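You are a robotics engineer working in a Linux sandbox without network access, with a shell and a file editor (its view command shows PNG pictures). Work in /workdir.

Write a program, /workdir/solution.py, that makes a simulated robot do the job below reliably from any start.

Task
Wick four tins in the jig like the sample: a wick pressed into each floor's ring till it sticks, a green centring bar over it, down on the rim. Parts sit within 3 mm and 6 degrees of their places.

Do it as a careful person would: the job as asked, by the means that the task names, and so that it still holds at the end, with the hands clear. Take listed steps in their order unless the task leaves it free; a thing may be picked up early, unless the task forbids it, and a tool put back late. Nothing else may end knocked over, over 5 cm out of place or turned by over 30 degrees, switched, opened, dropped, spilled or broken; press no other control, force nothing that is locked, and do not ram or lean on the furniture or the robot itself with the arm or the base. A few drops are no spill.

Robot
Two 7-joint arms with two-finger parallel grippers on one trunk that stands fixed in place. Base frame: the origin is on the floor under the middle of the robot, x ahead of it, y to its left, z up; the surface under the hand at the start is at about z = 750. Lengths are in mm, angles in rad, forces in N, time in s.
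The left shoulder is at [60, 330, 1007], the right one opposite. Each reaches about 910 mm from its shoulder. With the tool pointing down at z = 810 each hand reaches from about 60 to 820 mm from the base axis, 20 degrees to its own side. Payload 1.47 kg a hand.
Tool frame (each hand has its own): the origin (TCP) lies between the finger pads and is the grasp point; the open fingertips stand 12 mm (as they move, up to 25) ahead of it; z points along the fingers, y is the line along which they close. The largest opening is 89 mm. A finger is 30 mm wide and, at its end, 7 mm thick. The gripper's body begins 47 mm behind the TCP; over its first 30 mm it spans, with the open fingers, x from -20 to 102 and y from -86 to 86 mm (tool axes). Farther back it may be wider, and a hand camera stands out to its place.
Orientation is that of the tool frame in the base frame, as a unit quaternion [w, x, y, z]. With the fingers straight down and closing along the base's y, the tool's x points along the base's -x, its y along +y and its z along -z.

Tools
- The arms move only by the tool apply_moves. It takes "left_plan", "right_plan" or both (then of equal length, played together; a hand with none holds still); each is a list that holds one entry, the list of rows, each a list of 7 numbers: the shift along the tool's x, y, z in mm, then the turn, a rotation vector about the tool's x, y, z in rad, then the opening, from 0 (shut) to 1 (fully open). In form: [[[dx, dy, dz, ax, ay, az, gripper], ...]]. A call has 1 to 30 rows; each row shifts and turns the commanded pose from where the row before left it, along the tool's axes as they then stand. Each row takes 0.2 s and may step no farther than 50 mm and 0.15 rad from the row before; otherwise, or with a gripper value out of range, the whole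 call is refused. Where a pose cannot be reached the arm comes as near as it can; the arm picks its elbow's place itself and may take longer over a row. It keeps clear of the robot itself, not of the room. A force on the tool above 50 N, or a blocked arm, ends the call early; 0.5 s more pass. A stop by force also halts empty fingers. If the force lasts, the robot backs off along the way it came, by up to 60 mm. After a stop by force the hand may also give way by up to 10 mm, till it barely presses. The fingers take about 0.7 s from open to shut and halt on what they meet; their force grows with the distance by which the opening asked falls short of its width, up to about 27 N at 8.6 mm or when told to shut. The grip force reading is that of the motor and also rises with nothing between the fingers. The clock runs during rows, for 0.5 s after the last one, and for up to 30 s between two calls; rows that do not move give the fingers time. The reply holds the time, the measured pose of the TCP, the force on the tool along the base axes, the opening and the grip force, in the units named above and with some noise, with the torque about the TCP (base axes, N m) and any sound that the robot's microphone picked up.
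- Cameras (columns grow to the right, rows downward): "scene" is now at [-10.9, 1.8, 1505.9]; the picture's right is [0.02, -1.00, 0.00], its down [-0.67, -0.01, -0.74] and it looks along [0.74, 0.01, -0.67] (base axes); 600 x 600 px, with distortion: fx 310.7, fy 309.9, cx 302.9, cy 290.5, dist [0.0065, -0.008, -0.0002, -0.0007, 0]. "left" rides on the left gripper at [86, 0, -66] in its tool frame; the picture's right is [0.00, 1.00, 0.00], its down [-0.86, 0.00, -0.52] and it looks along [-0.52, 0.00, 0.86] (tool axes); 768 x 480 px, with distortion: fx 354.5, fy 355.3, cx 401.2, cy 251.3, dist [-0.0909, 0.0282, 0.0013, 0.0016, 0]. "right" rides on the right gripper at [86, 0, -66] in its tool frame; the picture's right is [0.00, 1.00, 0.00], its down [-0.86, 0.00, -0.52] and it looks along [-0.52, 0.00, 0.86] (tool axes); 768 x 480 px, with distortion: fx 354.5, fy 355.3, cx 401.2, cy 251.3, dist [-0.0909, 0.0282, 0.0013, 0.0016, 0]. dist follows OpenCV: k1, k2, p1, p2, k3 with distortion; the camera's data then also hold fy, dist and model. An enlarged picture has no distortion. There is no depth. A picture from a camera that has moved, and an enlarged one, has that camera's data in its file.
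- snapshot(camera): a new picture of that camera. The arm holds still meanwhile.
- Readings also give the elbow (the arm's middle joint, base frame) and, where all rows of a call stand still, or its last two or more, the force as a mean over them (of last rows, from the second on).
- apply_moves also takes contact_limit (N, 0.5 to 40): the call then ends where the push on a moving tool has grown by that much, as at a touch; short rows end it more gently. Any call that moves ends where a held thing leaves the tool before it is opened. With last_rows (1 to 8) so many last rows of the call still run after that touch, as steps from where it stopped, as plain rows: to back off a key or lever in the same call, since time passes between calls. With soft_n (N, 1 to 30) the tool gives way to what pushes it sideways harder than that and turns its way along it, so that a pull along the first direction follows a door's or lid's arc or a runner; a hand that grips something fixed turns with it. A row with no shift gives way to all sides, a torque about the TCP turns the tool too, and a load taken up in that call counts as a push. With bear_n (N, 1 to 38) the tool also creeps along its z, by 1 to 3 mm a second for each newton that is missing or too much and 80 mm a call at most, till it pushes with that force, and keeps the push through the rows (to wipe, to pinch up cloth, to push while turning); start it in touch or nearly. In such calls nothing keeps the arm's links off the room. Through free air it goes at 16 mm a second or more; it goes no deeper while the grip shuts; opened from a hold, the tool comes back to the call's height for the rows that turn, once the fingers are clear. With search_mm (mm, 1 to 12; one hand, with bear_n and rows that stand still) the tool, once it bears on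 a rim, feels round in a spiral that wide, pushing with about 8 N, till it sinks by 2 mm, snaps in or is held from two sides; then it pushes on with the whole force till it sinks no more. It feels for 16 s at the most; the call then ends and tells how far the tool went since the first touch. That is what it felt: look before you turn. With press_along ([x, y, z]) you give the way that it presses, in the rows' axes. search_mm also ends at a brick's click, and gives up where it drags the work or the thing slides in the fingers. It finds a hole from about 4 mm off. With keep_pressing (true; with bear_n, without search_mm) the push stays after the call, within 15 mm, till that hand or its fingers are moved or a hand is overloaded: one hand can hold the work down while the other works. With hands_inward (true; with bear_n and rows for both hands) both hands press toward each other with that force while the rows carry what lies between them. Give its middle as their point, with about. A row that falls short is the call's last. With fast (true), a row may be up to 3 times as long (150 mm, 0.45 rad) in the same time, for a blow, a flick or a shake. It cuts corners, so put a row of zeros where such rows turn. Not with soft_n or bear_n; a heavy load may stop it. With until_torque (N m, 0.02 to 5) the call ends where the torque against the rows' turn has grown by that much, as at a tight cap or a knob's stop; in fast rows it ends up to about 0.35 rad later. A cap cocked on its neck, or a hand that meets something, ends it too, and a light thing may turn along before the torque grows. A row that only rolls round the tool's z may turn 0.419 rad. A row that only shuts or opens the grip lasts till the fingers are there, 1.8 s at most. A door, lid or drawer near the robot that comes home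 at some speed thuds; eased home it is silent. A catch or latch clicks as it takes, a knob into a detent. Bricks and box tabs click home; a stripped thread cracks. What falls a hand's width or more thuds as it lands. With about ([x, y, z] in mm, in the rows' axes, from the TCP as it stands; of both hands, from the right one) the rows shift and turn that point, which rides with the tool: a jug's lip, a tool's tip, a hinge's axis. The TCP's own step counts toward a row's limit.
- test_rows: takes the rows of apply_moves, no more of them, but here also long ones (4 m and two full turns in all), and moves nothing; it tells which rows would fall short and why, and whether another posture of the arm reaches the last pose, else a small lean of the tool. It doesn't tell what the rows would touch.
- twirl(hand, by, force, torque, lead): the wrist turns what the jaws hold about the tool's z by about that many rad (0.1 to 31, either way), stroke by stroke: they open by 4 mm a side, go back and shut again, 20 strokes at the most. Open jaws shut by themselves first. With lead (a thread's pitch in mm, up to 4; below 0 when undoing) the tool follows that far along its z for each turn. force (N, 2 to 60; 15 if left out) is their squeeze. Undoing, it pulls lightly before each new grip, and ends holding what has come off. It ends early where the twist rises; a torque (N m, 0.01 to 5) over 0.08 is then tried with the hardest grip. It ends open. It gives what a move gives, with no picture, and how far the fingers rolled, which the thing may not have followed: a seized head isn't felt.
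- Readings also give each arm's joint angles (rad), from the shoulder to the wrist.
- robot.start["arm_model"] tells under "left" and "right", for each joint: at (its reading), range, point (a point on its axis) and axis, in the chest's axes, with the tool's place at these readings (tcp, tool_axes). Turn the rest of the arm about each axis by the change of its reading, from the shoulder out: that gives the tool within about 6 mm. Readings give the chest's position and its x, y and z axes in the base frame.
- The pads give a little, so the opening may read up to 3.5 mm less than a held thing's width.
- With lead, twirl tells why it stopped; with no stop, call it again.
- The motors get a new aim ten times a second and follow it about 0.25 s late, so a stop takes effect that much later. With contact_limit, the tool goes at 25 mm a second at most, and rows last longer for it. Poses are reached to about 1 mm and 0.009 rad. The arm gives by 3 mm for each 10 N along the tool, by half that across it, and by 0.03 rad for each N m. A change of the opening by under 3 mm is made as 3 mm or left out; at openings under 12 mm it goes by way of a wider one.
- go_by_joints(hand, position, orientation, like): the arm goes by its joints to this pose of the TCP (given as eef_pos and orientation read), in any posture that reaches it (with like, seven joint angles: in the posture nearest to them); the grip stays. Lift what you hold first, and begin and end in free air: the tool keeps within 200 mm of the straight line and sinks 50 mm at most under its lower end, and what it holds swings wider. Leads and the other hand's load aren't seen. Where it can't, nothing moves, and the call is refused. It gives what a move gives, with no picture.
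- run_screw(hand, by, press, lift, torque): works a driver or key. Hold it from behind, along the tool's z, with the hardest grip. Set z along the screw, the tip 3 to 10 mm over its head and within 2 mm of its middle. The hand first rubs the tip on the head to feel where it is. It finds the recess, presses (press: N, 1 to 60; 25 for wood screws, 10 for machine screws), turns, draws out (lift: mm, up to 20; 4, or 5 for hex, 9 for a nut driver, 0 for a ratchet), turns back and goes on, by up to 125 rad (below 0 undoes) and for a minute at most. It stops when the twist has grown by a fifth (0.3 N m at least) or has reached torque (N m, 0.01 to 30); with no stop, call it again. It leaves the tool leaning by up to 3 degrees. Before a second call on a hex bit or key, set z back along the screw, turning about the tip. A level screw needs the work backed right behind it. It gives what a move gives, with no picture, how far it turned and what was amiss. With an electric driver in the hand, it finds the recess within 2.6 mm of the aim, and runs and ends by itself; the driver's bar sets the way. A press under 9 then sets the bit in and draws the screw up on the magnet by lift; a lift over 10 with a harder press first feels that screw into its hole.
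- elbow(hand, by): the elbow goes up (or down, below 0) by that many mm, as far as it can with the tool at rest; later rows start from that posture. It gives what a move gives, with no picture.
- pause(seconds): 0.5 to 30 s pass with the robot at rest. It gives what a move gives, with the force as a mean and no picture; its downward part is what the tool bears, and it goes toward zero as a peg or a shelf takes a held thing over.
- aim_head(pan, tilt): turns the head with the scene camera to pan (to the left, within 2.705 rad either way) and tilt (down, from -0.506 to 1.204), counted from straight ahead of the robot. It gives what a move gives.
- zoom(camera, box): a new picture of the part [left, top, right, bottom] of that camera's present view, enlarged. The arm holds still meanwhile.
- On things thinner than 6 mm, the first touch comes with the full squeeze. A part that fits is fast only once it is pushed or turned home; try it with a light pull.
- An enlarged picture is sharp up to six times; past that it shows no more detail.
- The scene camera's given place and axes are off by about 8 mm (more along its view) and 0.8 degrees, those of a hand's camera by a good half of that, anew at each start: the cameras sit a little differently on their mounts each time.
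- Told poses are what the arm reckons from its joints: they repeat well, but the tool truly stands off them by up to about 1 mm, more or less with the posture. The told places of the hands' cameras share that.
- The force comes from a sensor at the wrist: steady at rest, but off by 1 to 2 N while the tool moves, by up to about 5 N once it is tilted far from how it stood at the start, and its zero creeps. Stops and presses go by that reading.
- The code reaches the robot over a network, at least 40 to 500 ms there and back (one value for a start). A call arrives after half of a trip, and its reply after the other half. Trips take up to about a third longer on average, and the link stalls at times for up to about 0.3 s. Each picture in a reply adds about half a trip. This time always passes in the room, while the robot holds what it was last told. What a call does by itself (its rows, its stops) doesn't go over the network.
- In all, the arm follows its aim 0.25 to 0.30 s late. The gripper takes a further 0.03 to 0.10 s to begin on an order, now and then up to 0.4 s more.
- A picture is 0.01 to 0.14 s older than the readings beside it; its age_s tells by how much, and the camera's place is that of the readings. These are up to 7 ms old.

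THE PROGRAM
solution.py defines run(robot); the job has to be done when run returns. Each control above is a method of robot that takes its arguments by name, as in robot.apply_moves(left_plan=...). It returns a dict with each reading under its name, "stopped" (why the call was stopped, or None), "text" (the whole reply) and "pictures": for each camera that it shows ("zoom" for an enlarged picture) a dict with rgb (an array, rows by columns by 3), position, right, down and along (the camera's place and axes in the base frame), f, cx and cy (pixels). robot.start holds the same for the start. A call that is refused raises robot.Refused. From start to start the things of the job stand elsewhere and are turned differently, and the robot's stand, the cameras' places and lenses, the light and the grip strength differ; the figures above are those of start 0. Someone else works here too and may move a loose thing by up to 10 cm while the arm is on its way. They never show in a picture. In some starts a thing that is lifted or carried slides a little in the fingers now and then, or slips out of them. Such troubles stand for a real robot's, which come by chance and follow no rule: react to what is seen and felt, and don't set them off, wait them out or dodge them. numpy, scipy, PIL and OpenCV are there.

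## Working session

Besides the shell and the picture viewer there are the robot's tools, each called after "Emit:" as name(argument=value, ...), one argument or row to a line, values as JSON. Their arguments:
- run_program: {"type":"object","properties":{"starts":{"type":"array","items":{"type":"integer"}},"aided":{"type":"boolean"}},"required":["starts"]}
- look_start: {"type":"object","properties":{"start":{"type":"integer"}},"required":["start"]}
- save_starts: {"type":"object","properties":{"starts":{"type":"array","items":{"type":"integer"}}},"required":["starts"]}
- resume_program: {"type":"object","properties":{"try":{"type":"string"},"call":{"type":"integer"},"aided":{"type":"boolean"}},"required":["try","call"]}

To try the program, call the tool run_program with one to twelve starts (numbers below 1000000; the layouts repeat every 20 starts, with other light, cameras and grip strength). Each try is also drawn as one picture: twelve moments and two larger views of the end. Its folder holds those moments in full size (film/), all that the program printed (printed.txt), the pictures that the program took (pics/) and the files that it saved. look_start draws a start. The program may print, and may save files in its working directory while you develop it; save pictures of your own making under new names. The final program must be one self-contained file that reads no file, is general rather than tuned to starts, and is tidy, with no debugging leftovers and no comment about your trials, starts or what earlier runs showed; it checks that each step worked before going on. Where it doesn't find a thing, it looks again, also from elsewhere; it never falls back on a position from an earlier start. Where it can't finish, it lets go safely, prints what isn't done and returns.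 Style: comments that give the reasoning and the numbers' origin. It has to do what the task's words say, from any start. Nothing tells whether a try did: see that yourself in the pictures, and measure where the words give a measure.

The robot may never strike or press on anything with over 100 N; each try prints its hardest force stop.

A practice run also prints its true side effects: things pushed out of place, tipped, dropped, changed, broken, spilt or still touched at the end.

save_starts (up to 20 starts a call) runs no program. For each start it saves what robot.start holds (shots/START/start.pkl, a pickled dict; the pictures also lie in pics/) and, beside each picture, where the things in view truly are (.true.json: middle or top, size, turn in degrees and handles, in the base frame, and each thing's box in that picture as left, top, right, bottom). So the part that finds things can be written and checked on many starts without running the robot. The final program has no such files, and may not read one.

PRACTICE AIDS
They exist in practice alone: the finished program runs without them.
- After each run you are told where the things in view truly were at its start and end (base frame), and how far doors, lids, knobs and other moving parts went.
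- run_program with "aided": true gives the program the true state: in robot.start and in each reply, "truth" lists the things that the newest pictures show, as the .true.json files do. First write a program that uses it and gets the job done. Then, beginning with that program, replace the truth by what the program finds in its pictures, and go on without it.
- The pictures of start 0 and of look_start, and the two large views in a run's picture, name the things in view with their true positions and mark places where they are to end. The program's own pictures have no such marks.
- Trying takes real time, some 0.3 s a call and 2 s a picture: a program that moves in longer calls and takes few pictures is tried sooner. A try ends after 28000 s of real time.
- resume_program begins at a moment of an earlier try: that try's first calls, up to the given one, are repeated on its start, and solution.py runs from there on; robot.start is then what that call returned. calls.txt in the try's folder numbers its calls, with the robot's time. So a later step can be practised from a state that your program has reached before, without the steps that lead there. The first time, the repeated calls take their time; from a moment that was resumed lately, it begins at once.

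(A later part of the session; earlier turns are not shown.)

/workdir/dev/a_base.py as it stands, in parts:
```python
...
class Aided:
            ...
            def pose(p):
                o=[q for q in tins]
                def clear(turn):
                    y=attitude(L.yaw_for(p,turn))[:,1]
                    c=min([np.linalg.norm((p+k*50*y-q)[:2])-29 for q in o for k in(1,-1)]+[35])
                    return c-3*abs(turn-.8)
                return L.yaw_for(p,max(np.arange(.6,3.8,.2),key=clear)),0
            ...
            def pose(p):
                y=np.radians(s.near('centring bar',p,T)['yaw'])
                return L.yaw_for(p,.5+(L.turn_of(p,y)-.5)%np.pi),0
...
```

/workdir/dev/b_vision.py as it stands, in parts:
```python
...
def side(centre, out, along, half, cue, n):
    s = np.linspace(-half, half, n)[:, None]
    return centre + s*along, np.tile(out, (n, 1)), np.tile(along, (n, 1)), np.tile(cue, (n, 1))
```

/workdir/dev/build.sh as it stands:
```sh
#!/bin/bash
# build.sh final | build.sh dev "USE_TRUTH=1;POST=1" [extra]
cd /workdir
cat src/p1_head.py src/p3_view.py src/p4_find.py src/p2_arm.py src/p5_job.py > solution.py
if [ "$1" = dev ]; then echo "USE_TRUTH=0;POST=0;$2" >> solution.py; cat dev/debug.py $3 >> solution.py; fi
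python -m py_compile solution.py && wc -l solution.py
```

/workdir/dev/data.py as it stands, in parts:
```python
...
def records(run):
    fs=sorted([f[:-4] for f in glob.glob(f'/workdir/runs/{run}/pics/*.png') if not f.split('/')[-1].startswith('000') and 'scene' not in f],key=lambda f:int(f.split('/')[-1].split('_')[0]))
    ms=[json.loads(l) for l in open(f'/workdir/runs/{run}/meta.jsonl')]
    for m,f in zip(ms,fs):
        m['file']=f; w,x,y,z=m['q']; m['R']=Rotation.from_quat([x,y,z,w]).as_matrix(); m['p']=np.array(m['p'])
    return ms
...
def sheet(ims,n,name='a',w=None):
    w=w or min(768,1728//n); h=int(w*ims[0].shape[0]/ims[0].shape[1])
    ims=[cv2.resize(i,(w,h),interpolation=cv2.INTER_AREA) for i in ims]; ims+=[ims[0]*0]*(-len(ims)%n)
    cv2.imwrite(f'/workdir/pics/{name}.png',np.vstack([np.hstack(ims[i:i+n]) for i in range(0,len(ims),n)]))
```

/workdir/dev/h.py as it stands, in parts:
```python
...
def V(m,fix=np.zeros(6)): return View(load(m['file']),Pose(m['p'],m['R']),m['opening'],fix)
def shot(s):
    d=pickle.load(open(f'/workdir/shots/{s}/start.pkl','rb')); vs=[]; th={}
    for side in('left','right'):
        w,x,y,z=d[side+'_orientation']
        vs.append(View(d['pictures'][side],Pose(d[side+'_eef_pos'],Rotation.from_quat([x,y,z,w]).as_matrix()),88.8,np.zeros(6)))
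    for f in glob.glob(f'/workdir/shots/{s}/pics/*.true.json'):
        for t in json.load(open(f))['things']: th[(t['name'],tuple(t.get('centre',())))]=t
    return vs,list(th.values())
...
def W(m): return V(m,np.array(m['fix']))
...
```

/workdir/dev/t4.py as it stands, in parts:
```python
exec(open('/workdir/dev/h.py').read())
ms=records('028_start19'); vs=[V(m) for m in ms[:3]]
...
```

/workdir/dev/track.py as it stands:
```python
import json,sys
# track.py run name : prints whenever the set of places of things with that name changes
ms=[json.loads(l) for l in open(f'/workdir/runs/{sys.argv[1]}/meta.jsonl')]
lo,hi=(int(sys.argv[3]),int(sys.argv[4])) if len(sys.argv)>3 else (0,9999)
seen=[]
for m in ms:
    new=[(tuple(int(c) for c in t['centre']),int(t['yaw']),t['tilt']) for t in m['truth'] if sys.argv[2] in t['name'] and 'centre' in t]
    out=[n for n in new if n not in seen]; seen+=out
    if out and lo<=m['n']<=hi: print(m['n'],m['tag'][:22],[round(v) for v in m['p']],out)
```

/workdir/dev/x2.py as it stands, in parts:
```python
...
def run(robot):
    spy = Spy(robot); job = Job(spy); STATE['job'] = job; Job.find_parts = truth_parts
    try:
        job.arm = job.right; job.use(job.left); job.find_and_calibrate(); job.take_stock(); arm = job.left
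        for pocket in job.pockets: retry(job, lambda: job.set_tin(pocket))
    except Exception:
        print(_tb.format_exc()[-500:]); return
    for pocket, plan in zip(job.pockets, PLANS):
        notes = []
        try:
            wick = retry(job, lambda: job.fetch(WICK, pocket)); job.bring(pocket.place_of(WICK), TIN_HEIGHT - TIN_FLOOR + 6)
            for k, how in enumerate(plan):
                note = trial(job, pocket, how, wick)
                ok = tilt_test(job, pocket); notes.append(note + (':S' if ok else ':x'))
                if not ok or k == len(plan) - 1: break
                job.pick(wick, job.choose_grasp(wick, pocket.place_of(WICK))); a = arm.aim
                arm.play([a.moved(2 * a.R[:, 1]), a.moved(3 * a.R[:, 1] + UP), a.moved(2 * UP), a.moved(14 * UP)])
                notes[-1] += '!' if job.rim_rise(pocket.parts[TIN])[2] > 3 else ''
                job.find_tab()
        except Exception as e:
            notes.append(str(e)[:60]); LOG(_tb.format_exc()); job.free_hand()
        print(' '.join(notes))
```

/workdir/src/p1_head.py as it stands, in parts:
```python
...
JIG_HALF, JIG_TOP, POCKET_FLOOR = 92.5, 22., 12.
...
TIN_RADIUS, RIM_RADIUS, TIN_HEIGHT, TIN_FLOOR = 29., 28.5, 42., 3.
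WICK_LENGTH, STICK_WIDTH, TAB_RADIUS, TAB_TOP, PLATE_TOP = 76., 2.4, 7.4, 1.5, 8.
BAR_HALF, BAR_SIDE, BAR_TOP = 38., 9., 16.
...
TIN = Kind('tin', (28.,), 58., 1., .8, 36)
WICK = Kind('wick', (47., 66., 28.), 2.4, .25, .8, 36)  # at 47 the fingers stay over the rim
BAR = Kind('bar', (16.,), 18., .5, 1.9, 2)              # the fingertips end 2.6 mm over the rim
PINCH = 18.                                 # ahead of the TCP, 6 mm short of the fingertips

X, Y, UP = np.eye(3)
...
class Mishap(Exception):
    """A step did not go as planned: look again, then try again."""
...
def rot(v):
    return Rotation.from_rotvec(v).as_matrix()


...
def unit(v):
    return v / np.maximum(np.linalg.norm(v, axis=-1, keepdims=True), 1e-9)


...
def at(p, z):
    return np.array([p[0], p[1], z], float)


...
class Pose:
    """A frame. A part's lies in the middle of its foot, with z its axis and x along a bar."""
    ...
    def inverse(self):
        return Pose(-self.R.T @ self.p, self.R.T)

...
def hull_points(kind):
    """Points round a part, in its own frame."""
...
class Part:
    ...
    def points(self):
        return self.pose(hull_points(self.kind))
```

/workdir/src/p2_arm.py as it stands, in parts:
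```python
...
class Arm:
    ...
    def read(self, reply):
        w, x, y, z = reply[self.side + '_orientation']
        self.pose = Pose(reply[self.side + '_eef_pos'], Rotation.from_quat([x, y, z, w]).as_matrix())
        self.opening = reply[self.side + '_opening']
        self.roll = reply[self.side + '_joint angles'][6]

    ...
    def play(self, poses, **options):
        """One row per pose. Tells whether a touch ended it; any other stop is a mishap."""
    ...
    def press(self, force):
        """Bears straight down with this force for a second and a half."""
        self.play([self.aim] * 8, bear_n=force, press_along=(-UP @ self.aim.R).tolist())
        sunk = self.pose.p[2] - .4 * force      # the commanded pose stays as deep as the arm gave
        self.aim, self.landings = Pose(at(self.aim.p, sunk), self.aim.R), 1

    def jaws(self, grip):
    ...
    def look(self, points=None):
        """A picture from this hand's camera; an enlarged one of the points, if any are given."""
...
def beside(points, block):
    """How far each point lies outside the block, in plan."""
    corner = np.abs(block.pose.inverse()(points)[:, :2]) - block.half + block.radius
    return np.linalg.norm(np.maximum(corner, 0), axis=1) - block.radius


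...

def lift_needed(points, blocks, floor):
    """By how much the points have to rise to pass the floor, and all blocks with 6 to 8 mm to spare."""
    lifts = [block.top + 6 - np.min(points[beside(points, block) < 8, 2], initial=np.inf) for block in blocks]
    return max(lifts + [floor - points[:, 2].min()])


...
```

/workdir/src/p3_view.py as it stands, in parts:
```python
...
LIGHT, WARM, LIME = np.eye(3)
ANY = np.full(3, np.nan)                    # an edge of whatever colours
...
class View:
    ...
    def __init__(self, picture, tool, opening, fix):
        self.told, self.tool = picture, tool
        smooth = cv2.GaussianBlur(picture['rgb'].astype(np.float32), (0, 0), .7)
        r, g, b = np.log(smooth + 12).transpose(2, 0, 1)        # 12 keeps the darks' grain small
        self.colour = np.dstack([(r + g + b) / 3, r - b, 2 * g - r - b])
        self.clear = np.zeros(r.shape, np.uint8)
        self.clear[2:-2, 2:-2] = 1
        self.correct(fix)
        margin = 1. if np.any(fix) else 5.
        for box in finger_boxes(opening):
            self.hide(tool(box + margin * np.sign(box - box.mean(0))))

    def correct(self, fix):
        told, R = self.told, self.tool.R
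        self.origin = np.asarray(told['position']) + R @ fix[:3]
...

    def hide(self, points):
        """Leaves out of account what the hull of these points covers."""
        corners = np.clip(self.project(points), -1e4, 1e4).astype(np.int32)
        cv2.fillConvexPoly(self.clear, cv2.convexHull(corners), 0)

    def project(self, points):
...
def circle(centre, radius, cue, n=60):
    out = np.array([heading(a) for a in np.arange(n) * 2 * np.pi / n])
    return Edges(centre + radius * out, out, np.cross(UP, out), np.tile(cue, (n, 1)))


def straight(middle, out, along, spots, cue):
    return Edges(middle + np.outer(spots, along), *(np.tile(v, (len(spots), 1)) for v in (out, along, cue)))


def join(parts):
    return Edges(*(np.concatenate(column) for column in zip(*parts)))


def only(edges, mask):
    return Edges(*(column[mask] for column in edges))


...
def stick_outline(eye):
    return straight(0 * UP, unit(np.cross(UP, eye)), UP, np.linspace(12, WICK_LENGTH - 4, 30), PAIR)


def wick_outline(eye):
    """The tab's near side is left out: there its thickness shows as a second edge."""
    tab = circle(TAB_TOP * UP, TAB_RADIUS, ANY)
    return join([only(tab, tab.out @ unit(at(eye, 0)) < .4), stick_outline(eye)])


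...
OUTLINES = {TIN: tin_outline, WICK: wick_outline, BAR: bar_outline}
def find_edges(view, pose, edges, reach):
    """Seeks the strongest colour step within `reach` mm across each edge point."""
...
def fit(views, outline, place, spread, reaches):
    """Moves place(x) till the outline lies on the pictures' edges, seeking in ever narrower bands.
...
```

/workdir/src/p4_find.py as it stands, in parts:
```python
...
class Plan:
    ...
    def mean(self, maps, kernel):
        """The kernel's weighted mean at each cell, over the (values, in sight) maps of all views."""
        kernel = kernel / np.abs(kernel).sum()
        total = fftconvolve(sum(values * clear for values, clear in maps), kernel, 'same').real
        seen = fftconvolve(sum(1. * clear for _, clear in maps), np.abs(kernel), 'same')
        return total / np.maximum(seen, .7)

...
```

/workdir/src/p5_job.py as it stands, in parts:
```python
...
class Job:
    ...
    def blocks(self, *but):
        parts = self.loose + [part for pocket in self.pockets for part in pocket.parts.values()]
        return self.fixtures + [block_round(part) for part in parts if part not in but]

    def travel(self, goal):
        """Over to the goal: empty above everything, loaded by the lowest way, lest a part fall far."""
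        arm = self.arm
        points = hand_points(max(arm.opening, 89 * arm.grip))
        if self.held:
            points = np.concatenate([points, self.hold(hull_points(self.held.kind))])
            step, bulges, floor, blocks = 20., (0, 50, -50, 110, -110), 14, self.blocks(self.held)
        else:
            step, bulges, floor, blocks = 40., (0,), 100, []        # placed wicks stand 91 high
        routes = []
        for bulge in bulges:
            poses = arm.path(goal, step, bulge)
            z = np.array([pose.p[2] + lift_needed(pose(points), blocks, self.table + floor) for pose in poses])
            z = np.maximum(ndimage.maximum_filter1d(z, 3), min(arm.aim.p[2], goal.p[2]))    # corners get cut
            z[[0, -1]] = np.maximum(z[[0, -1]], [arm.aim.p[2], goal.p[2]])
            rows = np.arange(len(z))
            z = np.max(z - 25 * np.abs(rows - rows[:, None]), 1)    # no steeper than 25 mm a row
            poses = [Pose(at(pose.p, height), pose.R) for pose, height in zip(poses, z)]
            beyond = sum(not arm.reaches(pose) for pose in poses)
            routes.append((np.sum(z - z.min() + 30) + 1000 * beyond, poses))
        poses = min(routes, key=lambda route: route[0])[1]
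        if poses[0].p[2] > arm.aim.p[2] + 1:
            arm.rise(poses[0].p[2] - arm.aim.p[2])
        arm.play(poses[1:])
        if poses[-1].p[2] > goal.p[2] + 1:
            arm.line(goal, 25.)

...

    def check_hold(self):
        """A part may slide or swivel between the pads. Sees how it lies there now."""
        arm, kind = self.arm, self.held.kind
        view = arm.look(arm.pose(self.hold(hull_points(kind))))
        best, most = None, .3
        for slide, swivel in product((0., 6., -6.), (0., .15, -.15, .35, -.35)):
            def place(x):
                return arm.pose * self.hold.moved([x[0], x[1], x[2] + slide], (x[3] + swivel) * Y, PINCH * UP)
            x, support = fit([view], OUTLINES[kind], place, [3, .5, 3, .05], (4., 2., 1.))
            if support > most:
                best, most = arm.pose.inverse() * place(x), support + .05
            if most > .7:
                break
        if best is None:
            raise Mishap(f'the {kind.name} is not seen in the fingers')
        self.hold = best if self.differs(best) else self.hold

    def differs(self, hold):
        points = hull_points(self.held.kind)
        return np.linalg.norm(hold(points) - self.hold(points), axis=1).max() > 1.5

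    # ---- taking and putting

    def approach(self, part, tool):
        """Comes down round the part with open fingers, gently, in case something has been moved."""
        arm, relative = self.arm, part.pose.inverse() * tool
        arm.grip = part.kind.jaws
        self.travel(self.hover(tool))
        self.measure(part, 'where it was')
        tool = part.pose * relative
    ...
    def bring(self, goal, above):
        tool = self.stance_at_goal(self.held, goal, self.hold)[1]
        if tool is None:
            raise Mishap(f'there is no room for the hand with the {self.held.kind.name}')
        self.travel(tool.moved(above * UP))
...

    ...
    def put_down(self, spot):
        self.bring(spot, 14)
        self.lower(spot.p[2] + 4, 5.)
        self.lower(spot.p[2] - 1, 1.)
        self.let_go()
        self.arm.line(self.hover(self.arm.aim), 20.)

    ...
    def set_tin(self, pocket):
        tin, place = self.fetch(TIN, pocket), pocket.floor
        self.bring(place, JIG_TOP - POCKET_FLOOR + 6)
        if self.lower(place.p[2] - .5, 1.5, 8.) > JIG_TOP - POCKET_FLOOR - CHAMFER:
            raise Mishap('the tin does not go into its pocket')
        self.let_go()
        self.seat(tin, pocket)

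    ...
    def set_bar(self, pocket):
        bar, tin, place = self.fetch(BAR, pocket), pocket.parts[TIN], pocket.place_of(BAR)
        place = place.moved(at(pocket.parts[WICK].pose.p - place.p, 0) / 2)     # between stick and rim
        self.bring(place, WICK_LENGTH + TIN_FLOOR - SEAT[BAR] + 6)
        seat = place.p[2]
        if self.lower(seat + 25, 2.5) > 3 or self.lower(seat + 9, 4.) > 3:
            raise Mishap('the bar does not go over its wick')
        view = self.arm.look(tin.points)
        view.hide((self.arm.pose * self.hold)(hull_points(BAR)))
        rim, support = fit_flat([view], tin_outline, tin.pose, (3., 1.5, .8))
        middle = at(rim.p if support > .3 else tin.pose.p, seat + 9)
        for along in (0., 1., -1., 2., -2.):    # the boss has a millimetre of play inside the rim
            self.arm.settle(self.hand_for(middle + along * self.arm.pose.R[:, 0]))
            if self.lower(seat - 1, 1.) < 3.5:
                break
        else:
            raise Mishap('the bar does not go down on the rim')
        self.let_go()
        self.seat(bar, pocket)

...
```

```bash
cd /workdir && cat > dev/t5.py <<'EOF'
exec(open('/workdir/dev/h.py').read())
def raw(m,fix):
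    v=V(m,fix); v.clear[2:-2,2:-2]=1; return v
def fingers(m,fix):
    v=raw(m,fix); T=Pose(m['p'],m['R']); r=[]
    for s in (1,-1):
        e=straight(np.array([15,(6+m['opening']/2)*s,0]),s*Y,UP,np.linspace(12,22,10),LIGHT)
        uv,n,w,_=find_edges(v,T,e,3.); r.append(np.median(np.sum((uv-v.project(T(e.points)))*n,1)))
    e=straight(np.array([15,0,24.5]),UP,Y,np.array([-6,-5,-4,4,5,6.]),LIGHT); uv,n,w,_=find_edges(v,T,e,3.)
    return [(r[0]-r[1])/2,(r[0]+r[1])/2,np.median(np.sum((uv-v.project(T(e.points)))*n,1))]
for run in ('034_start19','037_start19','034_start9','034_start2','033_start4','037_start4','033_start10','037_start59'):
    ms=[m for m in records(run) if m['side']=='left']; fix=np.array(ms[-1]['fix']); groups={}
    for m in ms:
        if m['opening']<4:
            key=('zoom' if 'zoom' in m['file'] else 'snap', 'wick' if m['opening']>1 else 'shut')
            if len(groups.setdefault(key,[]))<12: groups[key].append(fingers(m,fix))
    print(run,*[f"{k} {np.median(g,0)} sd {np.std(np.array(g)[:,0]):.2f} |" for k,g in groups.items()])
m=[m for m in ms if 'zoom' in m['file']][0]; print(open(m['file']+'.json').read().replace('\n','').replace(' ','')[:700]); print(open(ms[0]['file']+'.json').read().replace('\n','').replace(' ','')[:700])
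EOF
python dev/t5.py
```

```text
034_start19 ('snap', 'shut') [-0.44 -0.07 -0.2 ] sd 0.33 | ('zoom', 'wick') [ 0.45  0.43 -0.51] sd 0.18 |
037_start19 ('snap', 'shut') [-0.58 -0.08  0.14] sd 0.37 | ('snap', 'wick') [-0.26  0.34 -0.16] sd 0.46 |
034_start9 ('snap', 'shut') [ 0.26 -0.09 -1.  ] sd 0.36 | ('zoom', 'wick') [0.37 0.42 0.38] sd 0.17 |
034_start2 ('snap', 'shut') [ 0.11 -0.04 -0.59] sd 0.34 | ('zoom', 'wick') [0.22 0.48 0.24] sd 0.19 |
033_start4 ('snap', 'shut') [-0.34 -0.22 -0.98] sd 0.59 | ('zoom', 'wick') [ 0.9   0.37 -0.35] sd 0.26 |
037_start4 ('snap', 'shut') [-0.35 -0.22 -1.44] sd 0.68 | ('snap', 'wick') [ 0.53  0.23 -1.09] sd 0.20 |
033_start10 ('snap', 'shut') [ 0.75 -0.02 -0.52] sd 0.47 | ('zoom', 'wick') [-0.07  0.52  0.72] sd 0.11 |
037_start59 ('snap', 'shut') [ 0.12 -0.09 -1.  ] sd 0.40 | ('snap', 'wick') [-0.33  0.36 -0.68] sd 0.46 |
{"position":[510.6,-112.5,943.8],"right":[-0.9881,0.1536,0.0001],"down":[0.1318,0.8476,0.5141],"along":[0.079,0.5079,-0.8578],"f":1105.4,"cx":366.0,"cy":279.4,"age_s":0.041}
{"position":[480.6,399.9,1179.8],"right":[0.1628,-0.9867,0.0026],"down":[-0.9867,-0.1628,-0.0002],"along":[0.0007,-0.0025,-1.0],"f":354.5,"cx":401.2,"cy":251.3,"fy":355.3,"dist":[-0.0909,0.0282,0.0013,0.0016,0],"model":"radial","age_s":0.035}
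```

```bash
cd /workdir && python - <<'EOF'
import re
def sub(f,a,b):
    s=open(f).read(); assert s.count(a)==1,(f,a,s.count(a)); open(f,'w').write(s.replace(a,b))
V,A,J='src/p3_view.py','src/p2_arm.py','src/p5_job.py'
sub(V,'''    tab = circle(TAB_TOP * UP, TAB_RADIUS, ANY)
    return join([only(tab, tab.out @ unit(at(eye, 0)) < .4), stick_outline(eye)])
''','''    tab, across = circle(TAB_TOP * UP, TAB_RADIUS, ANY), unit(np.cross(UP, eye))
    tip = straight(WICK_LENGTH * UP, UP, across, np.linspace(-.4, .4, 12), ANY)
    return join([only(tab, tab.out @ unit(at(eye, 0)) < .4), stick_outline(eye), tip])
''')
sub(V,'''            self.hide(tool(box + margin * np.sign(box - box.mean(0))))
''','''            self.hide(tool(box + margin * np.sign(box - box.mean(0))))
        if 1 < opening < 4:                     # the tip of a held wick shows in the slot
            self.hide(tool([*product([0], (-1.5, 1.5), (-18, 16))]), False)
''')
sub(V,'''    def hide(self, points):''','''    def hide(self, points, hidden=True):''')
sub(V,'''cv2.convexHull(corners), 0)''','''cv2.convexHull(corners), int(not hidden))''')
s=open(J).read()
a=s.index('    def check_hold(self):'); b=s.index('    # ---- taking and putting')
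s=s[:a]+'''    def check_hold(self):
        """A part may slide or swivel between the pads, and the pads have some play to the side.
        Sees how it lies there now, and tells whether it has slid."""
        arm, kind, hold = self.arm, self.held.kind, self.hold
        view = arm.look(arm.pose(hold(hull_points(kind))))

        def attempt(slide, swivel, freedom):
            def shifted(x):
                return hold.moved([x[0], x[1], x[2] + slide], (x[3] + swivel) * Y, PINCH * UP)
            x, support = fit([view], OUTLINES[kind], lambda x: arm.pose * shifted(x),
                             [1, 1.5, 3 * freedom, .04 * freedom], (4., 2., 1.))
            return support, shifted(x)

        support, self.hold = attempt(0, 0, .01)
        starts = [(0, 0)] if support > .7 else product((0, 5, 10, 15), (0, .15, -.15, .35, -.35))
        most, moved = max((attempt(*start, 1) for start in starts), key=lambda option: option[0])
        if max(most, support) < .35:
            raise Mishap(f'the {kind.name} is not seen in the fingers')
        slid = most > support + .1 and np.abs(moved(hull_points(kind)) - hold(hull_points(kind))).max() > 2
        self.hold = moved if slid else self.hold
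        return slid

'''+s[b:]
open(J,'w').write(s)
sub(A,'''def lift_needed(points, blocks, floor):
    """By how much the points have to rise to pass the floor, and all blocks with 6 to 8 mm to spare."""
    lifts = [block.top + 6 - np.min(points[beside(points, block) < 8, 2], initial=np.inf) for block in blocks]''',
'''def lift_needed(points, blocks, floor):
    """By how much the points have to rise to pass over the floor and all blocks."""
    lifts = [block.top + SPARE - np.min(points[beside(points, block) < 12, 2], initial=np.inf) for block in blocks]''')
sub('src/p1_head.py','''PINCH = 18. ''','''SPARE = 20.                                 # under a carried part, which may slide down in the grip
PINCH = 18. ''')
sub(J,"20., (0, 50, -50, 110, -110), 14, self","20., (0, 50, -50, 110, -110), SPARE, self")
sub(J,"self.bring(spot, 14)","self.bring(spot, SPARE)")
sub(J,"JIG_TOP - POCKET_FLOOR + 6)","JIG_TOP - POCKET_FLOOR + SPARE)")
sub(J,"TIN_HEIGHT - TIN_FLOOR + 6)","TIN_HEIGHT - TIN_FLOOR + SPARE)")
sub(J,"SEAT[BAR] + 6)","SEAT[BAR] + SPARE)")
sub(A,'''        self.play([self.aim] * 8, bear_n=force, press_along=(-UP @ self.aim.R).tolist())
        sunk = self.pose.p[2] - .4 * force      # the commanded pose stays as deep as the arm gave
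        self.aim, self.landings = Pose(at(self.aim.p, sunk), self.aim.R), 1
''','''        idle = self.force[2]
        for _ in range(5):
            self.play([self.aim] * 8, bear_n=force, press_along=(-UP @ self.aim.R).tolist())
            borne = self.force[2] - idle
            sunk = self.pose.p[2] - .4 * borne  # the commanded pose stays as deep as the arm gave
            self.aim, self.landings = Pose(at(self.aim.p, sunk), self.aim.R), 1
            if borne > force / 2:
                return
''')
sub(A,"        self.opening = reply[self.side + '_opening']\n","        self.opening, self.force = reply[self.side + '_opening'], reply[self.side + '_force']\n")
sub('dev/x2.py',"TIN_HEIGHT - TIN_FLOOR + 6)","TIN_HEIGHT - TIN_FLOOR + SPARE)")
EOF
cat > dev/t6.py <<'EOF'
exec(open('/workdir/dev/h.py').read())
def check(view,T,hold,kind):
    def attempt(slide, swivel, freedom):
        def shifted(x): return hold.moved([x[0], x[1], x[2] + slide], (x[3] + swivel) * Y, PINCH * UP)
        x, support = fit([view], OUTLINES[kind], lambda x: T * shifted(x), [1, 1.5, 3 * freedom, .04 * freedom], (4., 2., 1.))
        return support, x+[0,0,slide,swivel]
    s,x=attempt(0,0,.01)
    starts = [(0, 0)] if s > .7 else product((0, 5, 10, 15), (0, .15, -.15, .35, -.35))
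    m,y=max((attempt(*st,1) for st in starts),key=lambda o:o[0])
    return f"{s:.1f}>{m:.1f}" + (f"{np.round(y*[1,1,1,57],0).astype(int)}" if m>s+.1 else '')
for run in ('034_start19','036_start19','034_start9','034_start2','033_start4','033_start10','033_start9'):
    out=[]
    for m in records(run):
        if m['tag'].startswith('check_hold') and m['side']=='left':
            kind=TIN if m['opening']>50 else WICK if m['opening']<4 else BAR
            h=np.array(m['hold']); out.append(kind.name[0]+check(W(m),Pose(m['p'],m['R']),Pose(h[:3],rot(h[3:])),kind))
    print(run,' '.join(out))
EOF
python dev/t6.py
```

```text
034_start19 t1.0>0.9 t1.0>1.0 t1.0>0.9 t1.0>1.0 w0.8>0.8 w0.8>0.7 w0.5>0.8[ 0  0  6 -5] w0.5>0.8[ 0  1 10 -8] t0.4>0.9[ 0  1 -2 -3] t0.8>0.9 t0.9>0.8 t1.0>1.0
036_start19 t1.0>1.0 t1.0>1.0 t1.0>0.9 t1.0>1.0 w0.7>0.7 w0.2>0.9[ 0  0 13  8] w0.2>0.8[0 0 3 3] w0.5>0.9[ 0  1  0 -1] w0.4>0.8[ 0  0  0 -2] w0.4>0.8[ 0  0  0 -2] w0.8>0.7
034_start9 t0.9>0.9 t0.9>0.9 t0.8>0.9[0 0 0 0] t0.9>0.9 w0.6>0.8[ 0  0 10 -8] w0.5>0.9[ 0  1  9 -8] w0.7>0.9[ 0  1 10 -9] w0.7>0.8 t0.8>0.8 t0.8>0.8
034_start2 t0.9>1.0[0 0 1 0] t0.8>0.8 t0.9>1.0 t0.8>0.8 w0.6>0.8[ 0  0 11 -8] w0.6>0.8[ 0  0 10 -9] w0.6>0.8[ 0  0 10 -8] w0.5>0.8[ 1  0  7 -6] t1.0>1.0 t0.8>0.8 t0.9>1.0 t0.8>0.8
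033_start4 t0.6>0.8[0 1 0 0] t0.8>0.8 t0.7>0.7 t1.0>1.0 w0.8>0.8 w0.7>0.8 w0.7>0.8 b0.7>1.0[0 1 1 0] b0.7>0.7 t1.0>1.0 t0.4>1.0[0 1 1 2]
033_start10 t1.0>1.0 t0.9>0.9 t1.0>1.0 t1.0>1.0 w0.8>0.8 w0.7>0.7 w0.9>0.9 w0.6>0.8[ 0 -1 -1  0] b1.0>1.0 b1.0>1.0 b0.8>0.7
033_start9 t0.9>0.9 t0.9>0.9 t1.0>1.0 t0.9>0.9 w0.5>0.9[ 0  1  6 -6] w0.5>0.9[ 0  1  6 -6] w0.5>0.9[ 1  0  8 -7] w0.7>0.7 b1.0>1.0 b1.0>1.0 b1.0>1.0 b0.1>0.5[ 0  0 -1 22] b0.5>0.5 b1.0>1.0
```

```bash
cd /workdir && python - <<'EOF'
exec(open('/workdir/dev/h.py').read())
ims=[]
for run,k in (('034_start2',0),('034_start9',1),('034_start19',3)):
    m=[m for m in records(run) if m['tag'].startswith('check_hold') and m['opening']<4][k]
    h=np.array(m['hold']); v=W(m); pose=Pose(m['p'],m['R'])*Pose(h[:3],rot(h[3:]))
    c=v.project(pose(np.array([0,0,1.5]))).astype(int); t=v.project(pose(76*UP)).astype(int)
    raw=np.ascontiguousarray(v.told['rgb'][:,:,::-1]); K=5
    for cc in (c,t):
        x0,y0=cc[0]-50,int(np.clip(cc[1]-45,0,390)); im=cv2.resize(raw[y0:y0+90,x0:x0+100],None,fx=K,fy=K,interpolation=cv2.INTER_CUBIC)
        e=wick_outline(pose.inverse()(v.origin)); uv,_,w,seen=find_edges(v,pose,e,2.)
        for u in v.project(pose(e.points)): cv2.circle(im,tuple(((u-[x0,y0]+.5)*K).round().astype(int)),2,(0,255,0),-1)
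        for u,x in zip(uv,w):
            if x>.2: cv2.circle(im,tuple(((u-[x0,y0]+.5)*K).round().astype(int)),2,(255,0,255),-1)
        ims.append(im)
sheet(ims[0::2]+ims[1::2],3,w=420)
EOF
```

```text
(no output)
```

View /workdir/pics/a.png

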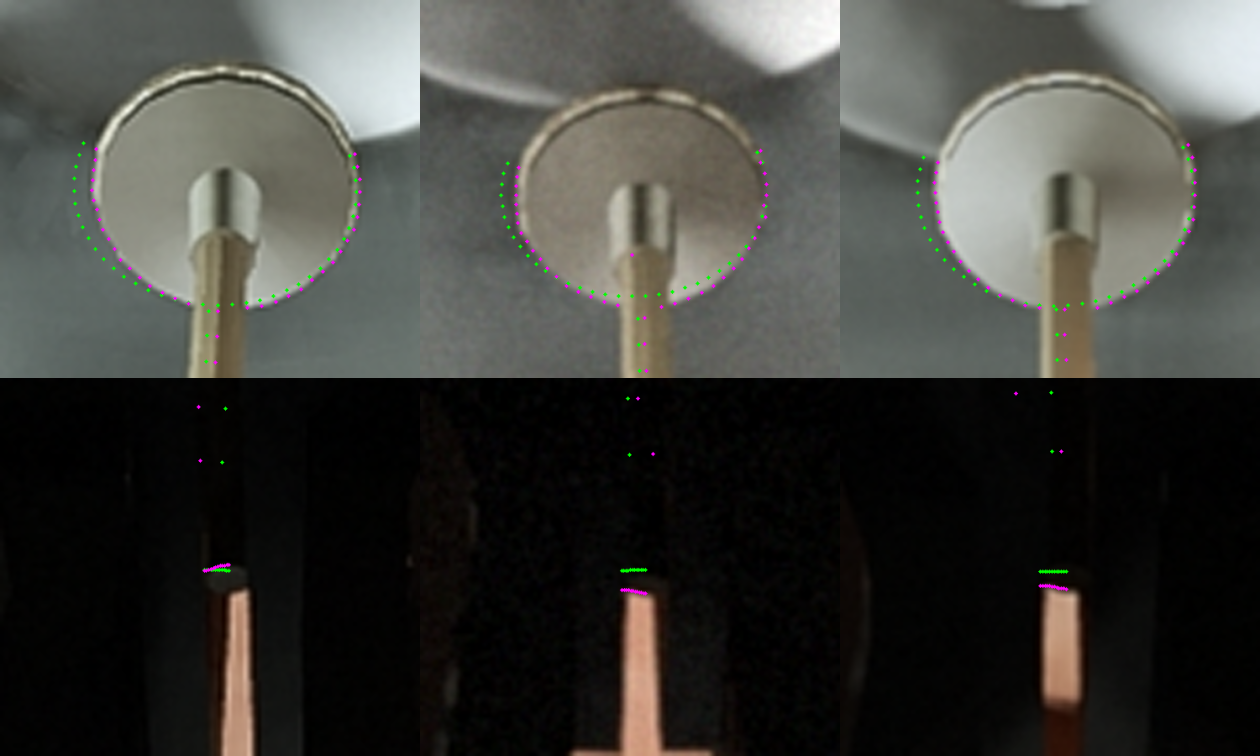

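```bash
cd /workdir && sed -i 's/76., 2.4, 7.4, 1.5, 8./76., 2.4, 6.9, 1.5, 8./' src/p1_head.py && python - <<'EOF'
s=open('src/p3_view.py').read()
s=s.replace('''    tab, across = circle(TAB_TOP * UP, TAB_RADIUS, ANY), unit(np.cross(UP, eye))
    tip = straight(WICK_LENGTH * UP, UP, across, np.linspace(-.4, .4, 12), ANY)
    return join([only(tab, tab.out @ unit(at(eye, 0)) < .4), stick_outline(eye), tip])
''','''    tab, near = circle(TAB_TOP * UP, TAB_RADIUS, ANY), unit(at(eye, 0))
    tip = straight(WICK_LENGTH * UP - STICK_WIDTH / 2 * near, UP - near, np.cross(UP, near),
                   np.linspace(-.5, .5, 12), ANY)
    return join([only(tab, tab.out @ near < .4), stick_outline(eye), tip])
''')
open('src/p3_view.py','w').write(s)
EOF
python dev/t6.py | sed 's/ t[01]\.[0-9]>[01]\.[0-9] / /g; s/ t[01]\.[0-9]>[01]\.[0-9] / /g'; sed -i 's/PLANS=//' dev/x2.py; dev/build.sh dev "PLANS=('ABCDRABCDN','BCDRABCDAN','CDRABCDRBN','DRABCDRCDN')" dev/x2.py
```

```text
034_start19 t1.0>1.0 w0.7>0.7 w0.7>0.7 w0.8>0.8 w0.7>0.8[ 0  1  0 -1] t0.4>0.9[ 0  1 -2 -3] t1.0>1.0
036_start19 t1.0>1.0 w0.7>0.7 w0.3>0.8[ 0  0 13  7] w0.2>0.8[1 0 3 2] w0.5>0.8[ 0  1  0 -2] w0.5>0.8[ 0  0  0 -4] w0.4>0.7[ 0  0  0 -3] w0.5>0.7[  0  -2   0 -20]
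034_start9 t0.8>0.9[0 0 0 0] w0.6>0.8[  0  -1   0 -20] w0.7>0.7 w0.8>0.8 w0.8>0.8 t0.8>0.8
034_start2 t0.9>1.0[0 0 1 0] w0.8>0.7 w0.7>0.7 w0.7>0.7 w0.8>0.8 t0.8>0.8
033_start4 t0.6>0.8[0 1 0 0] w0.7>0.7 w0.8>0.7 w0.7>0.9[ 0  1  0 -1] b0.7>1.0[0 1 1 0] b0.7>0.7 t0.4>1.0[0 1 1 2]
033_start10 t1.0>1.0 w0.8>0.8 w0.9>0.8 w0.7>0.8 w0.5>0.8[ 0 -1 -1 -1] b1.0>1.0 b1.0>1.0 b0.8>0.7
033_start9 t0.9>0.9 w0.8>0.8 w0.6>0.7 w0.8>0.8 w0.6>0.8[0 0 0 0] b1.0>1.0 b1.0>1.0 b1.0>1.0 b0.1>0.5[ 0  0 -1 22] b0.5>0.5 b1.0>1.0
1311 solution.py
```

Emit:
run_program(
  starts=[4],
  aided=true,
)

```text
start 4: the program ran to its end; ended at 521 s after 355 calls; force stops 0; side effects: none; picture: runs/038_start4/film.png
truly, at the start (base frame, mm): wicking jig middle [465.0, 240.0, 761.0], turned -90.0 degrees; candle tin middle [443.0, 452.0, 771.0], turned -40.0 degrees; tabbed wick middle [499.0, 36.0, 796.0], turned -95.0 degrees; centring bar middle [391.0, -28.0, 758.0], turned -113.0 degrees; candle tin middle [413.0, 560.0, 771.0], turned -32.0 degrees; tabbed wick middle [496.0, -2.0, 796.0], turned -95.0 degrees; centring bar middle [374.0, 430.0, 758.0], turned 94.0 degrees; candle tin middle [382.0, 85.0, 771.0], turned 125.0 degrees; tabbed wick middle [493.0, -40.0, 796.0], turned -95.0 degrees; centring bar middle [318.0, 232.0, 758.0], turned -55.0 degrees; candle tin middle [311.0, 433.0, 771.0], turned -98.0 degrees; tabbed wick middle [490.0, -77.0, 796.0], turned -95.0 degrees; centring bar middle [292.0, -55.0, 758.0], turned -70.0 degrees; wick plate middle [492.0, -20.0, 754.0], turned -95.0 degrees; metal sheet middle [679.0, -38.0, 751.0], turned -93.0 degrees; candle jar middle [739.0, 49.0, 798.0], turned -20.0 degrees
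truly, at the end (base frame, mm): wicking jig middle [463.0, 242.0, 761.0], turned -89.0 degrees; candle tin middle [511.0, 196.0, 783.0], turned -68.0 degrees; centring bar middle [391.0, -28.0, 758.0], turned -113.0 degrees; candle tin middle [416.0, 195.0, 783.0], turned -80.0 degrees; tabbed wick middle [405.0, 268.0, 800.0], turned -136.0 degrees; centring bar middle [374.0, 430.0, 758.0], turned 94.0 degrees; candle tin middle [509.0, 291.0, 783.0], turned 164.0 degrees; tabbed wick middle [511.0, 196.0, 803.0], turned -148.0 degrees; centring bar middle [319.0, 232.0, 758.0], turned -55.0 degrees; candle tin middle [414.0, 289.0, 783.0], turned -133.0 degrees; tabbed wick middle [415.0, 195.0, 803.0], turned -73.0 degrees; centring bar middle [292.0, -55.0, 758.0], turned -70.0 degrees; wick plate middle [491.0, -19.0, 754.0], turned -94.0 degrees; sample board middle [626.0, 349.0, 793.0], turned -84.0 degrees; candle jar middle [739.0, 49.0, 798.0], turned -20.0 degrees; metal sheet middle [679.0, -38.0, 751.0], turned -93.0 degrees
truly, parts that move: spray button slides from 0 (shut) to 4 (open) mm: -0 at the start, -0 to -0 on the way, -0 at the end
A:S B+:S the tin is not in its place
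the tin is not in its place
the tin is off its place
D:S the wick is off its place
```

```bash
cd /workdir && python dev/track.py 038_start4 jig; grep -n "^!!" runs/038_start4/log.txt | cut -c1-150; L=$(grep -n "^!!" runs/038_start4/log.txt | head -1 | cut -d: -f1); sed -n "$((L-42)),$((L))p" runs/038_start4/log.txt | grep -v PIC | sed 's/ J=.*\]  */ /' | cut -c1-160
```

```text
3 find_and_calibrate [441, 393, 1080] [((465, 240, 761), -90, 0)]
154  [512, 290, 897] [((464, 241, 761), -90, 0)]
187  [511, 291, 898] [((464, 241, 761), -89, 0)]
226  [416, 288, 897] [((463, 241, 761), -89, 0)]
264  [512, 196, 897] [((463, 242, 761), -89, 0)]
287:!! measure tin in its place: the tin is not in its place x=[-4.16 -0.09  0.  ] sup=0.29
360:!! measure tin in its place: the tin is not in its place x=[-2.11 -1.42 -0.  ] sup=0.05
    #164 l t=256.3 n=2 at=[512.0, 289.7, 828.5] F=[0.2, -0.2, -0.4] op=22.1 {'contact_limit': 5} 
    #165 l t=257.4 n=1 at=[511.9, 289.7, 828.4] F=[0.2, -0.3, -0.4] op=2.4 
    #166 l t=259.0 n=4 at=[511.8, 289.6, 842.8] F=[0.5, 0.0, -0.4] op=2.4 
rim_rise tin (0.0s): x=[-0.76  1.55 -0.16] sup=0.97 [tin [511.2 290.8 760.1] tilt 0.0 err [ 0.2  1.8 -1.9] truetilt 0]
find_tab (0.0s): [wick [511.2 290.5 777.6] tilt 0.1 err [ 0.3  1.4 -1.4] truetilt 0] x=[-0.45  0.83 -0.  ] sup=0.60
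measure tin in its pocket (0.0s): [tin [511.1 290.6 760.2] tilt 0.0 err [ 0.1  1.6 -1.8] truetilt 0] x=[-0.84  1.36 -0.  ] sup=0.98
hand_for (0.0s): [511.1 290.6 765.2] [511.6 289.8 830.4]
    #170 l t=261.3 n=2 at=[511.1, 289.7, 830.2] F=[0.1, -0.1, -0.2] op=2.4 
    #171 l t=263.7 n=8 at=[511.9, 289.3, 828.3] F=[0.7, -0.3, 2.0] op=2.4 {'bear_n': 1.5} 
rim_rise tin (0.0s): x=[-0.1  -0.06 -0.19] sup=0.93 [tin [511.  290.5 760. ] tilt 0.0 err [ 0.   1.5 -2. ] truetilt 0]
    #173 l t=265.1 n=1 at=[511.8, 289.3, 830.6] F=[0.1, -0.4, -0.2] op=2.4 
rim_rise tin (0.0s): x=[-0.12 -0.06  0.02] sup=0.90 [tin [511.  290.5 760.3] tilt 0.0 err [-0.   1.5 -1.7] truetilt 0]
    #175 l t=267.8 n=8 at=[512.1, 289.0, 828.1] F=[-0.6, -0.3, 2.3] op=2.4 {'bear_n': 1.5} 
    #176 l t=269.0 n=1 at=[512.2, 289.1, 827.0] F=[0.4, -0.1, 0.0] op=16.1 
    #177 l t=270.4 n=3 at=[512.3, 288.9, 878.4] F=[0.4, -0.2, -0.4] op=16.1 
measure wick in its place (0.0s): [wick [511.6 289.9 763.2] tilt 0.0 err [ 0.6  1.9 -1.8] truetilt 0] x=[ 0.02  0.   -0.  ] sup=0.65
choose_grasp tin (0.0s): [511.1 290.6 806.2] turn 0.77 lean -0.00
    #179 l t=272.3 n=1 at=[511.5, 290.6, 878.2] F=[0.4, -0.1, 0.0] op=88.8 
measure tin where it was (0.0s): [tin [510.5 290.5 760.2] tilt 0.0 err [-0.5  1.5 -1.8] truetilt 0] x=[-0.62 -0.14  0.  ] sup=0.91
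    #181 l t=273.6 n=1 at=[510.6, 289.8, 862.8] F=[0.3, -0.3, -0.2] op=88.8 
    #182 l t=276.7 n=3 at=[509.8, 290.5, 806.4] F=[0.4, -0.3, -0.2] op=88.8 {'contact_limit': 5} 
measure tin between the fingers (0.0s): [tin [511.2 290.5 760.2] tilt 0.0 err [ 0.2  1.5 -1.8] truetilt 0] x=[ 0.72  0.06 -0.06] sup=0.87
    #184 l t=278.9 n=1 at=[510.4, 290.3, 807.0] F=[0.0, -0.4, 2.4] op=58.1 
    #185 l t=280.5 n=4 at=[509.9, 290.7, 896.9] F=[0.2, 0.1, -0.2] op=58.1 
    #186 l t=282.3 n=5 at=[510.8, 290.8, 897.5] F=[0.4, -0.4, -0.2] op=58.1 
    #188 l t=284.5 n=5 at=[510.2, 290.7, 896.0] F=[0.3, -0.1, -0.6] op=58.1 
hand_for (0.0s): [512.4 288.3 776.1] [511.8 287.8 822.9]
    #189 l t=287.0 n=9 at=[511.3, 287.6, 823.0] F=[0.5, -0.3, -0.3] op=58.1 
    #190 l t=289.1 n=7 at=[511.6, 288.1, 814.9] F=[-0.3, 0.6, 0.0] op=58.1 {'contact_limit': 8.0} stopped in row 6 (left hand): the force on the tool changed by
lower (0.0s): over 8.5 [tin [512.1 288.7 768.1] tilt 0.2 err [ 1.1  0.6 -1.9] truetilt 1] x=[ 0.72  0.06 -0.06] sup=0.87
    #191 l t=290.3 n=1 at=[511.7, 288.0, 815.0] F=[0.4, -0.1, -0.2] op=65.5 
    #192 l t=291.9 n=4 at=[512.4, 288.2, 878.0] F=[0.3, -0.4, -0.3] op=65.5 
!! measure tin in its place: the tin is not in its place x=[-4.16 -0.09  0.  ] sup=0.29
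```

```bash
cd /workdir && python - <<'EOF'
import json
for m in map(json.loads,open('runs/038_start4/meta.jsonl')):
    if m['tag']=='' and m['opening']>50:
        print(m['n'],[(t['name'][-4:],t['tilt']) for t in m['truth'] if t.get('tilt',0)>3 and t['name'][-3:] in('tin','ick')])
EOF
grep -n "rim_rise tin (\|bear_n\|^set_bar\|Mishap" runs/038_start4/log.txt | sed 's/ J=.*\]  */ /; s/\[tin.*//' | cut -c1-110 | tail -32
```

```text
121 [('wick', 40), (' tin', 40)]
154 [('wick', 40), (' tin', 40)]
187 [('wick', 40), (' tin', 40)]
226 [('wick', 74), (' tin', 40)]
264 [(' tin', 40), ('wick', 35), ('wick', 40)]
327 [(' tin', 40), ('wick', 35), ('wick', 40)]
166:    #109 l t=186.2 n=8 at=[512.7, 287.8, 828.5] F=[0.3, -0.3, 2.5] op=2.4 {'bear_n': 1.5} 
201:rim_rise tin (0.0s): x=[-0.27  1.09 -0.05] sup=0.98 
208:    #138 l t=223.9 n=8 at=[512.6, 289.9, 827.8] F=[-0.8, -0.2, 2.4] op=2.4 {'bear_n': 1.5} 
210:rim_rise tin (0.0s): x=[-0.03  0.18  0.16] sup=0.93 
213:rim_rise tin (0.0s): x=[ 0.04 -0.13  2.92] sup=0.93 
249:rim_rise tin (0.0s): x=[-0.76  1.55 -0.16] sup=0.97 
256:    #171 l t=263.7 n=8 at=[511.9, 289.3, 828.3] F=[0.7, -0.3, 2.0] op=2.4 {'bear_n': 1.5} 
258:rim_rise tin (0.0s): x=[-0.1  -0.06 -0.19] sup=0.93 
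261:rim_rise tin (0.0s): x=[-0.12 -0.06  0.02] sup=0.90 
262:    #175 l t=267.8 n=8 at=[512.1, 289.0, 828.1] F=[-0.6, -0.3, 2.3] op=2.4 {'bear_n': 1.5} 
301:    raise Mishap(f'the {part.kind.name} is not {where}')
302:<run_path>.Mishap: the tin is not in its place
328:    #210 l t=319.7 n=8 at=[416.0, 288.7, 828.6] F=[0.4, -0.2, 2.7] op=2.4 {'bear_n': 1.5} 
330:rim_rise tin (0.0s): x=[ 0.42  0.35 -0.18] sup=0.87 
333:rim_rise tin (0.0s): x=[-0.03  0.33 -0.2 ] sup=0.93 
374:    raise Mishap(f'the {part.kind.name} is not {where}')
375:<run_path>.Mishap: the tin is not in its place
399:    #248 l t=373.2 n=8 at=[512.2, 195.7, 828.1] F=[-0.6, 0.3, 2.0] op=2.4 {'bear_n': 1.5} 
401:rim_rise tin (0.0s): x=[ 0.1  -0.09 -0.03] sup=0.80 
404:rim_rise tin (0.0s): x=[ 0.61 -0.11  2.69] sup=0.81 
405:    #252 l t=377.3 n=8 at=[512.6, 195.3, 828.2] F=[-0.4, 0.2, 2.1] op=2.4 {'bear_n': 1.5} 
438:    raise Mishap(f'the {part.kind.name} is off its place')
439:<run_path>.Mishap: the tin is off its place
464:    #286 l t=424.5 n=8 at=[416.5, 193.7, 828.1] F=[0.9, -1.1, 2.0] op=2.4 {'bear_n': 1.5} 
497:set_bar (0.2s): 
545:rim_rise tin (0.0s): x=[-0.66  1.88 -0.37] sup=0.94 
552:    #344 l t=509.9 n=8 at=[415.9, 195.4, 828.0] F=[0.8, -0.4, 0.0] op=2.4 {'bear_n': 1.5} 
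553:    #345 l t=512.2 n=8 at=[416.0, 195.3, 828.0] F=[0.0, -0.1, 2.3] op=2.4 {'bear_n': 1.5} 
557:rim_rise tin (0.0s): x=[ 0.37  0.   -0.13] sup=0.93 
560:rim_rise tin (0.0s): x=[0.16 0.   3.2 ] sup=0.87 
573:    raise Mishap(f'the {part.kind.name} is off its place')
574:<run_path>.Mishap: the wick is off its place
```

```bash
cd /workdir && ls shots | tr '\n' ' ' && python - <<'EOF'
exec(open('/workdir/dev/h.py').read())
import collections
R=collections.defaultdict(list)
for s in range(20):
    try: vs,th=shot(s)
    except Exception as e: print(s,'none'); continue
    j=[t for t in th if t['name']=='wicking jig'][0]; c=np.array(j['centre']); R['JIG'].append([*c,0,0,0])
    for t in th:
        if 'centre' in t: R[t['name']].append([*(np.array(t['centre'])-c),*t.get('size',[0,0,0])])
for k,v in R.items():
    v=np.array(v)
    if k=='JIG' or v[:,0].min()<260 and len(v)>2: print(f'{k[:16]:16}',len(v),'x',v[:,0].min(),v[:,0].max(),'y',v[:,1].min(),v[:,1].max(),'size',v[0,3:])
EOF
```

```text
0 1 10 11 12 13 14 15 16 17 18 19 2 3 4 5 6 7 8 9 JIG              20 x 465.0 665.0 y 40.0 240.0 size [0. 0. 0.]
wicking jig      20 x 0.0 0.0 y 0.0 0.0 size [185. 185.  22.]
candle tin       80 x -184.0 124.0 y -155.0 455.0 size [58. 58. 42.]
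tabbed wick      80 x -79.0 118.0 y -344.0 -139.0 size [15. 15. 76.]
centring bar     80 x -180.0 91.0 y -431.0 190.0 size [76. 18. 16.]
wick plate       19 x -57.0 110.0 y -288.0 -195.0 size [160.  50.   8.]
sample board     7 x 171.0 220.0 y 9.0 138.0 size [200.  75.  87.]
metal sheet      6 x 214.0 214.0 y -278.0 -278.0 size [325. 245.   1.]
```

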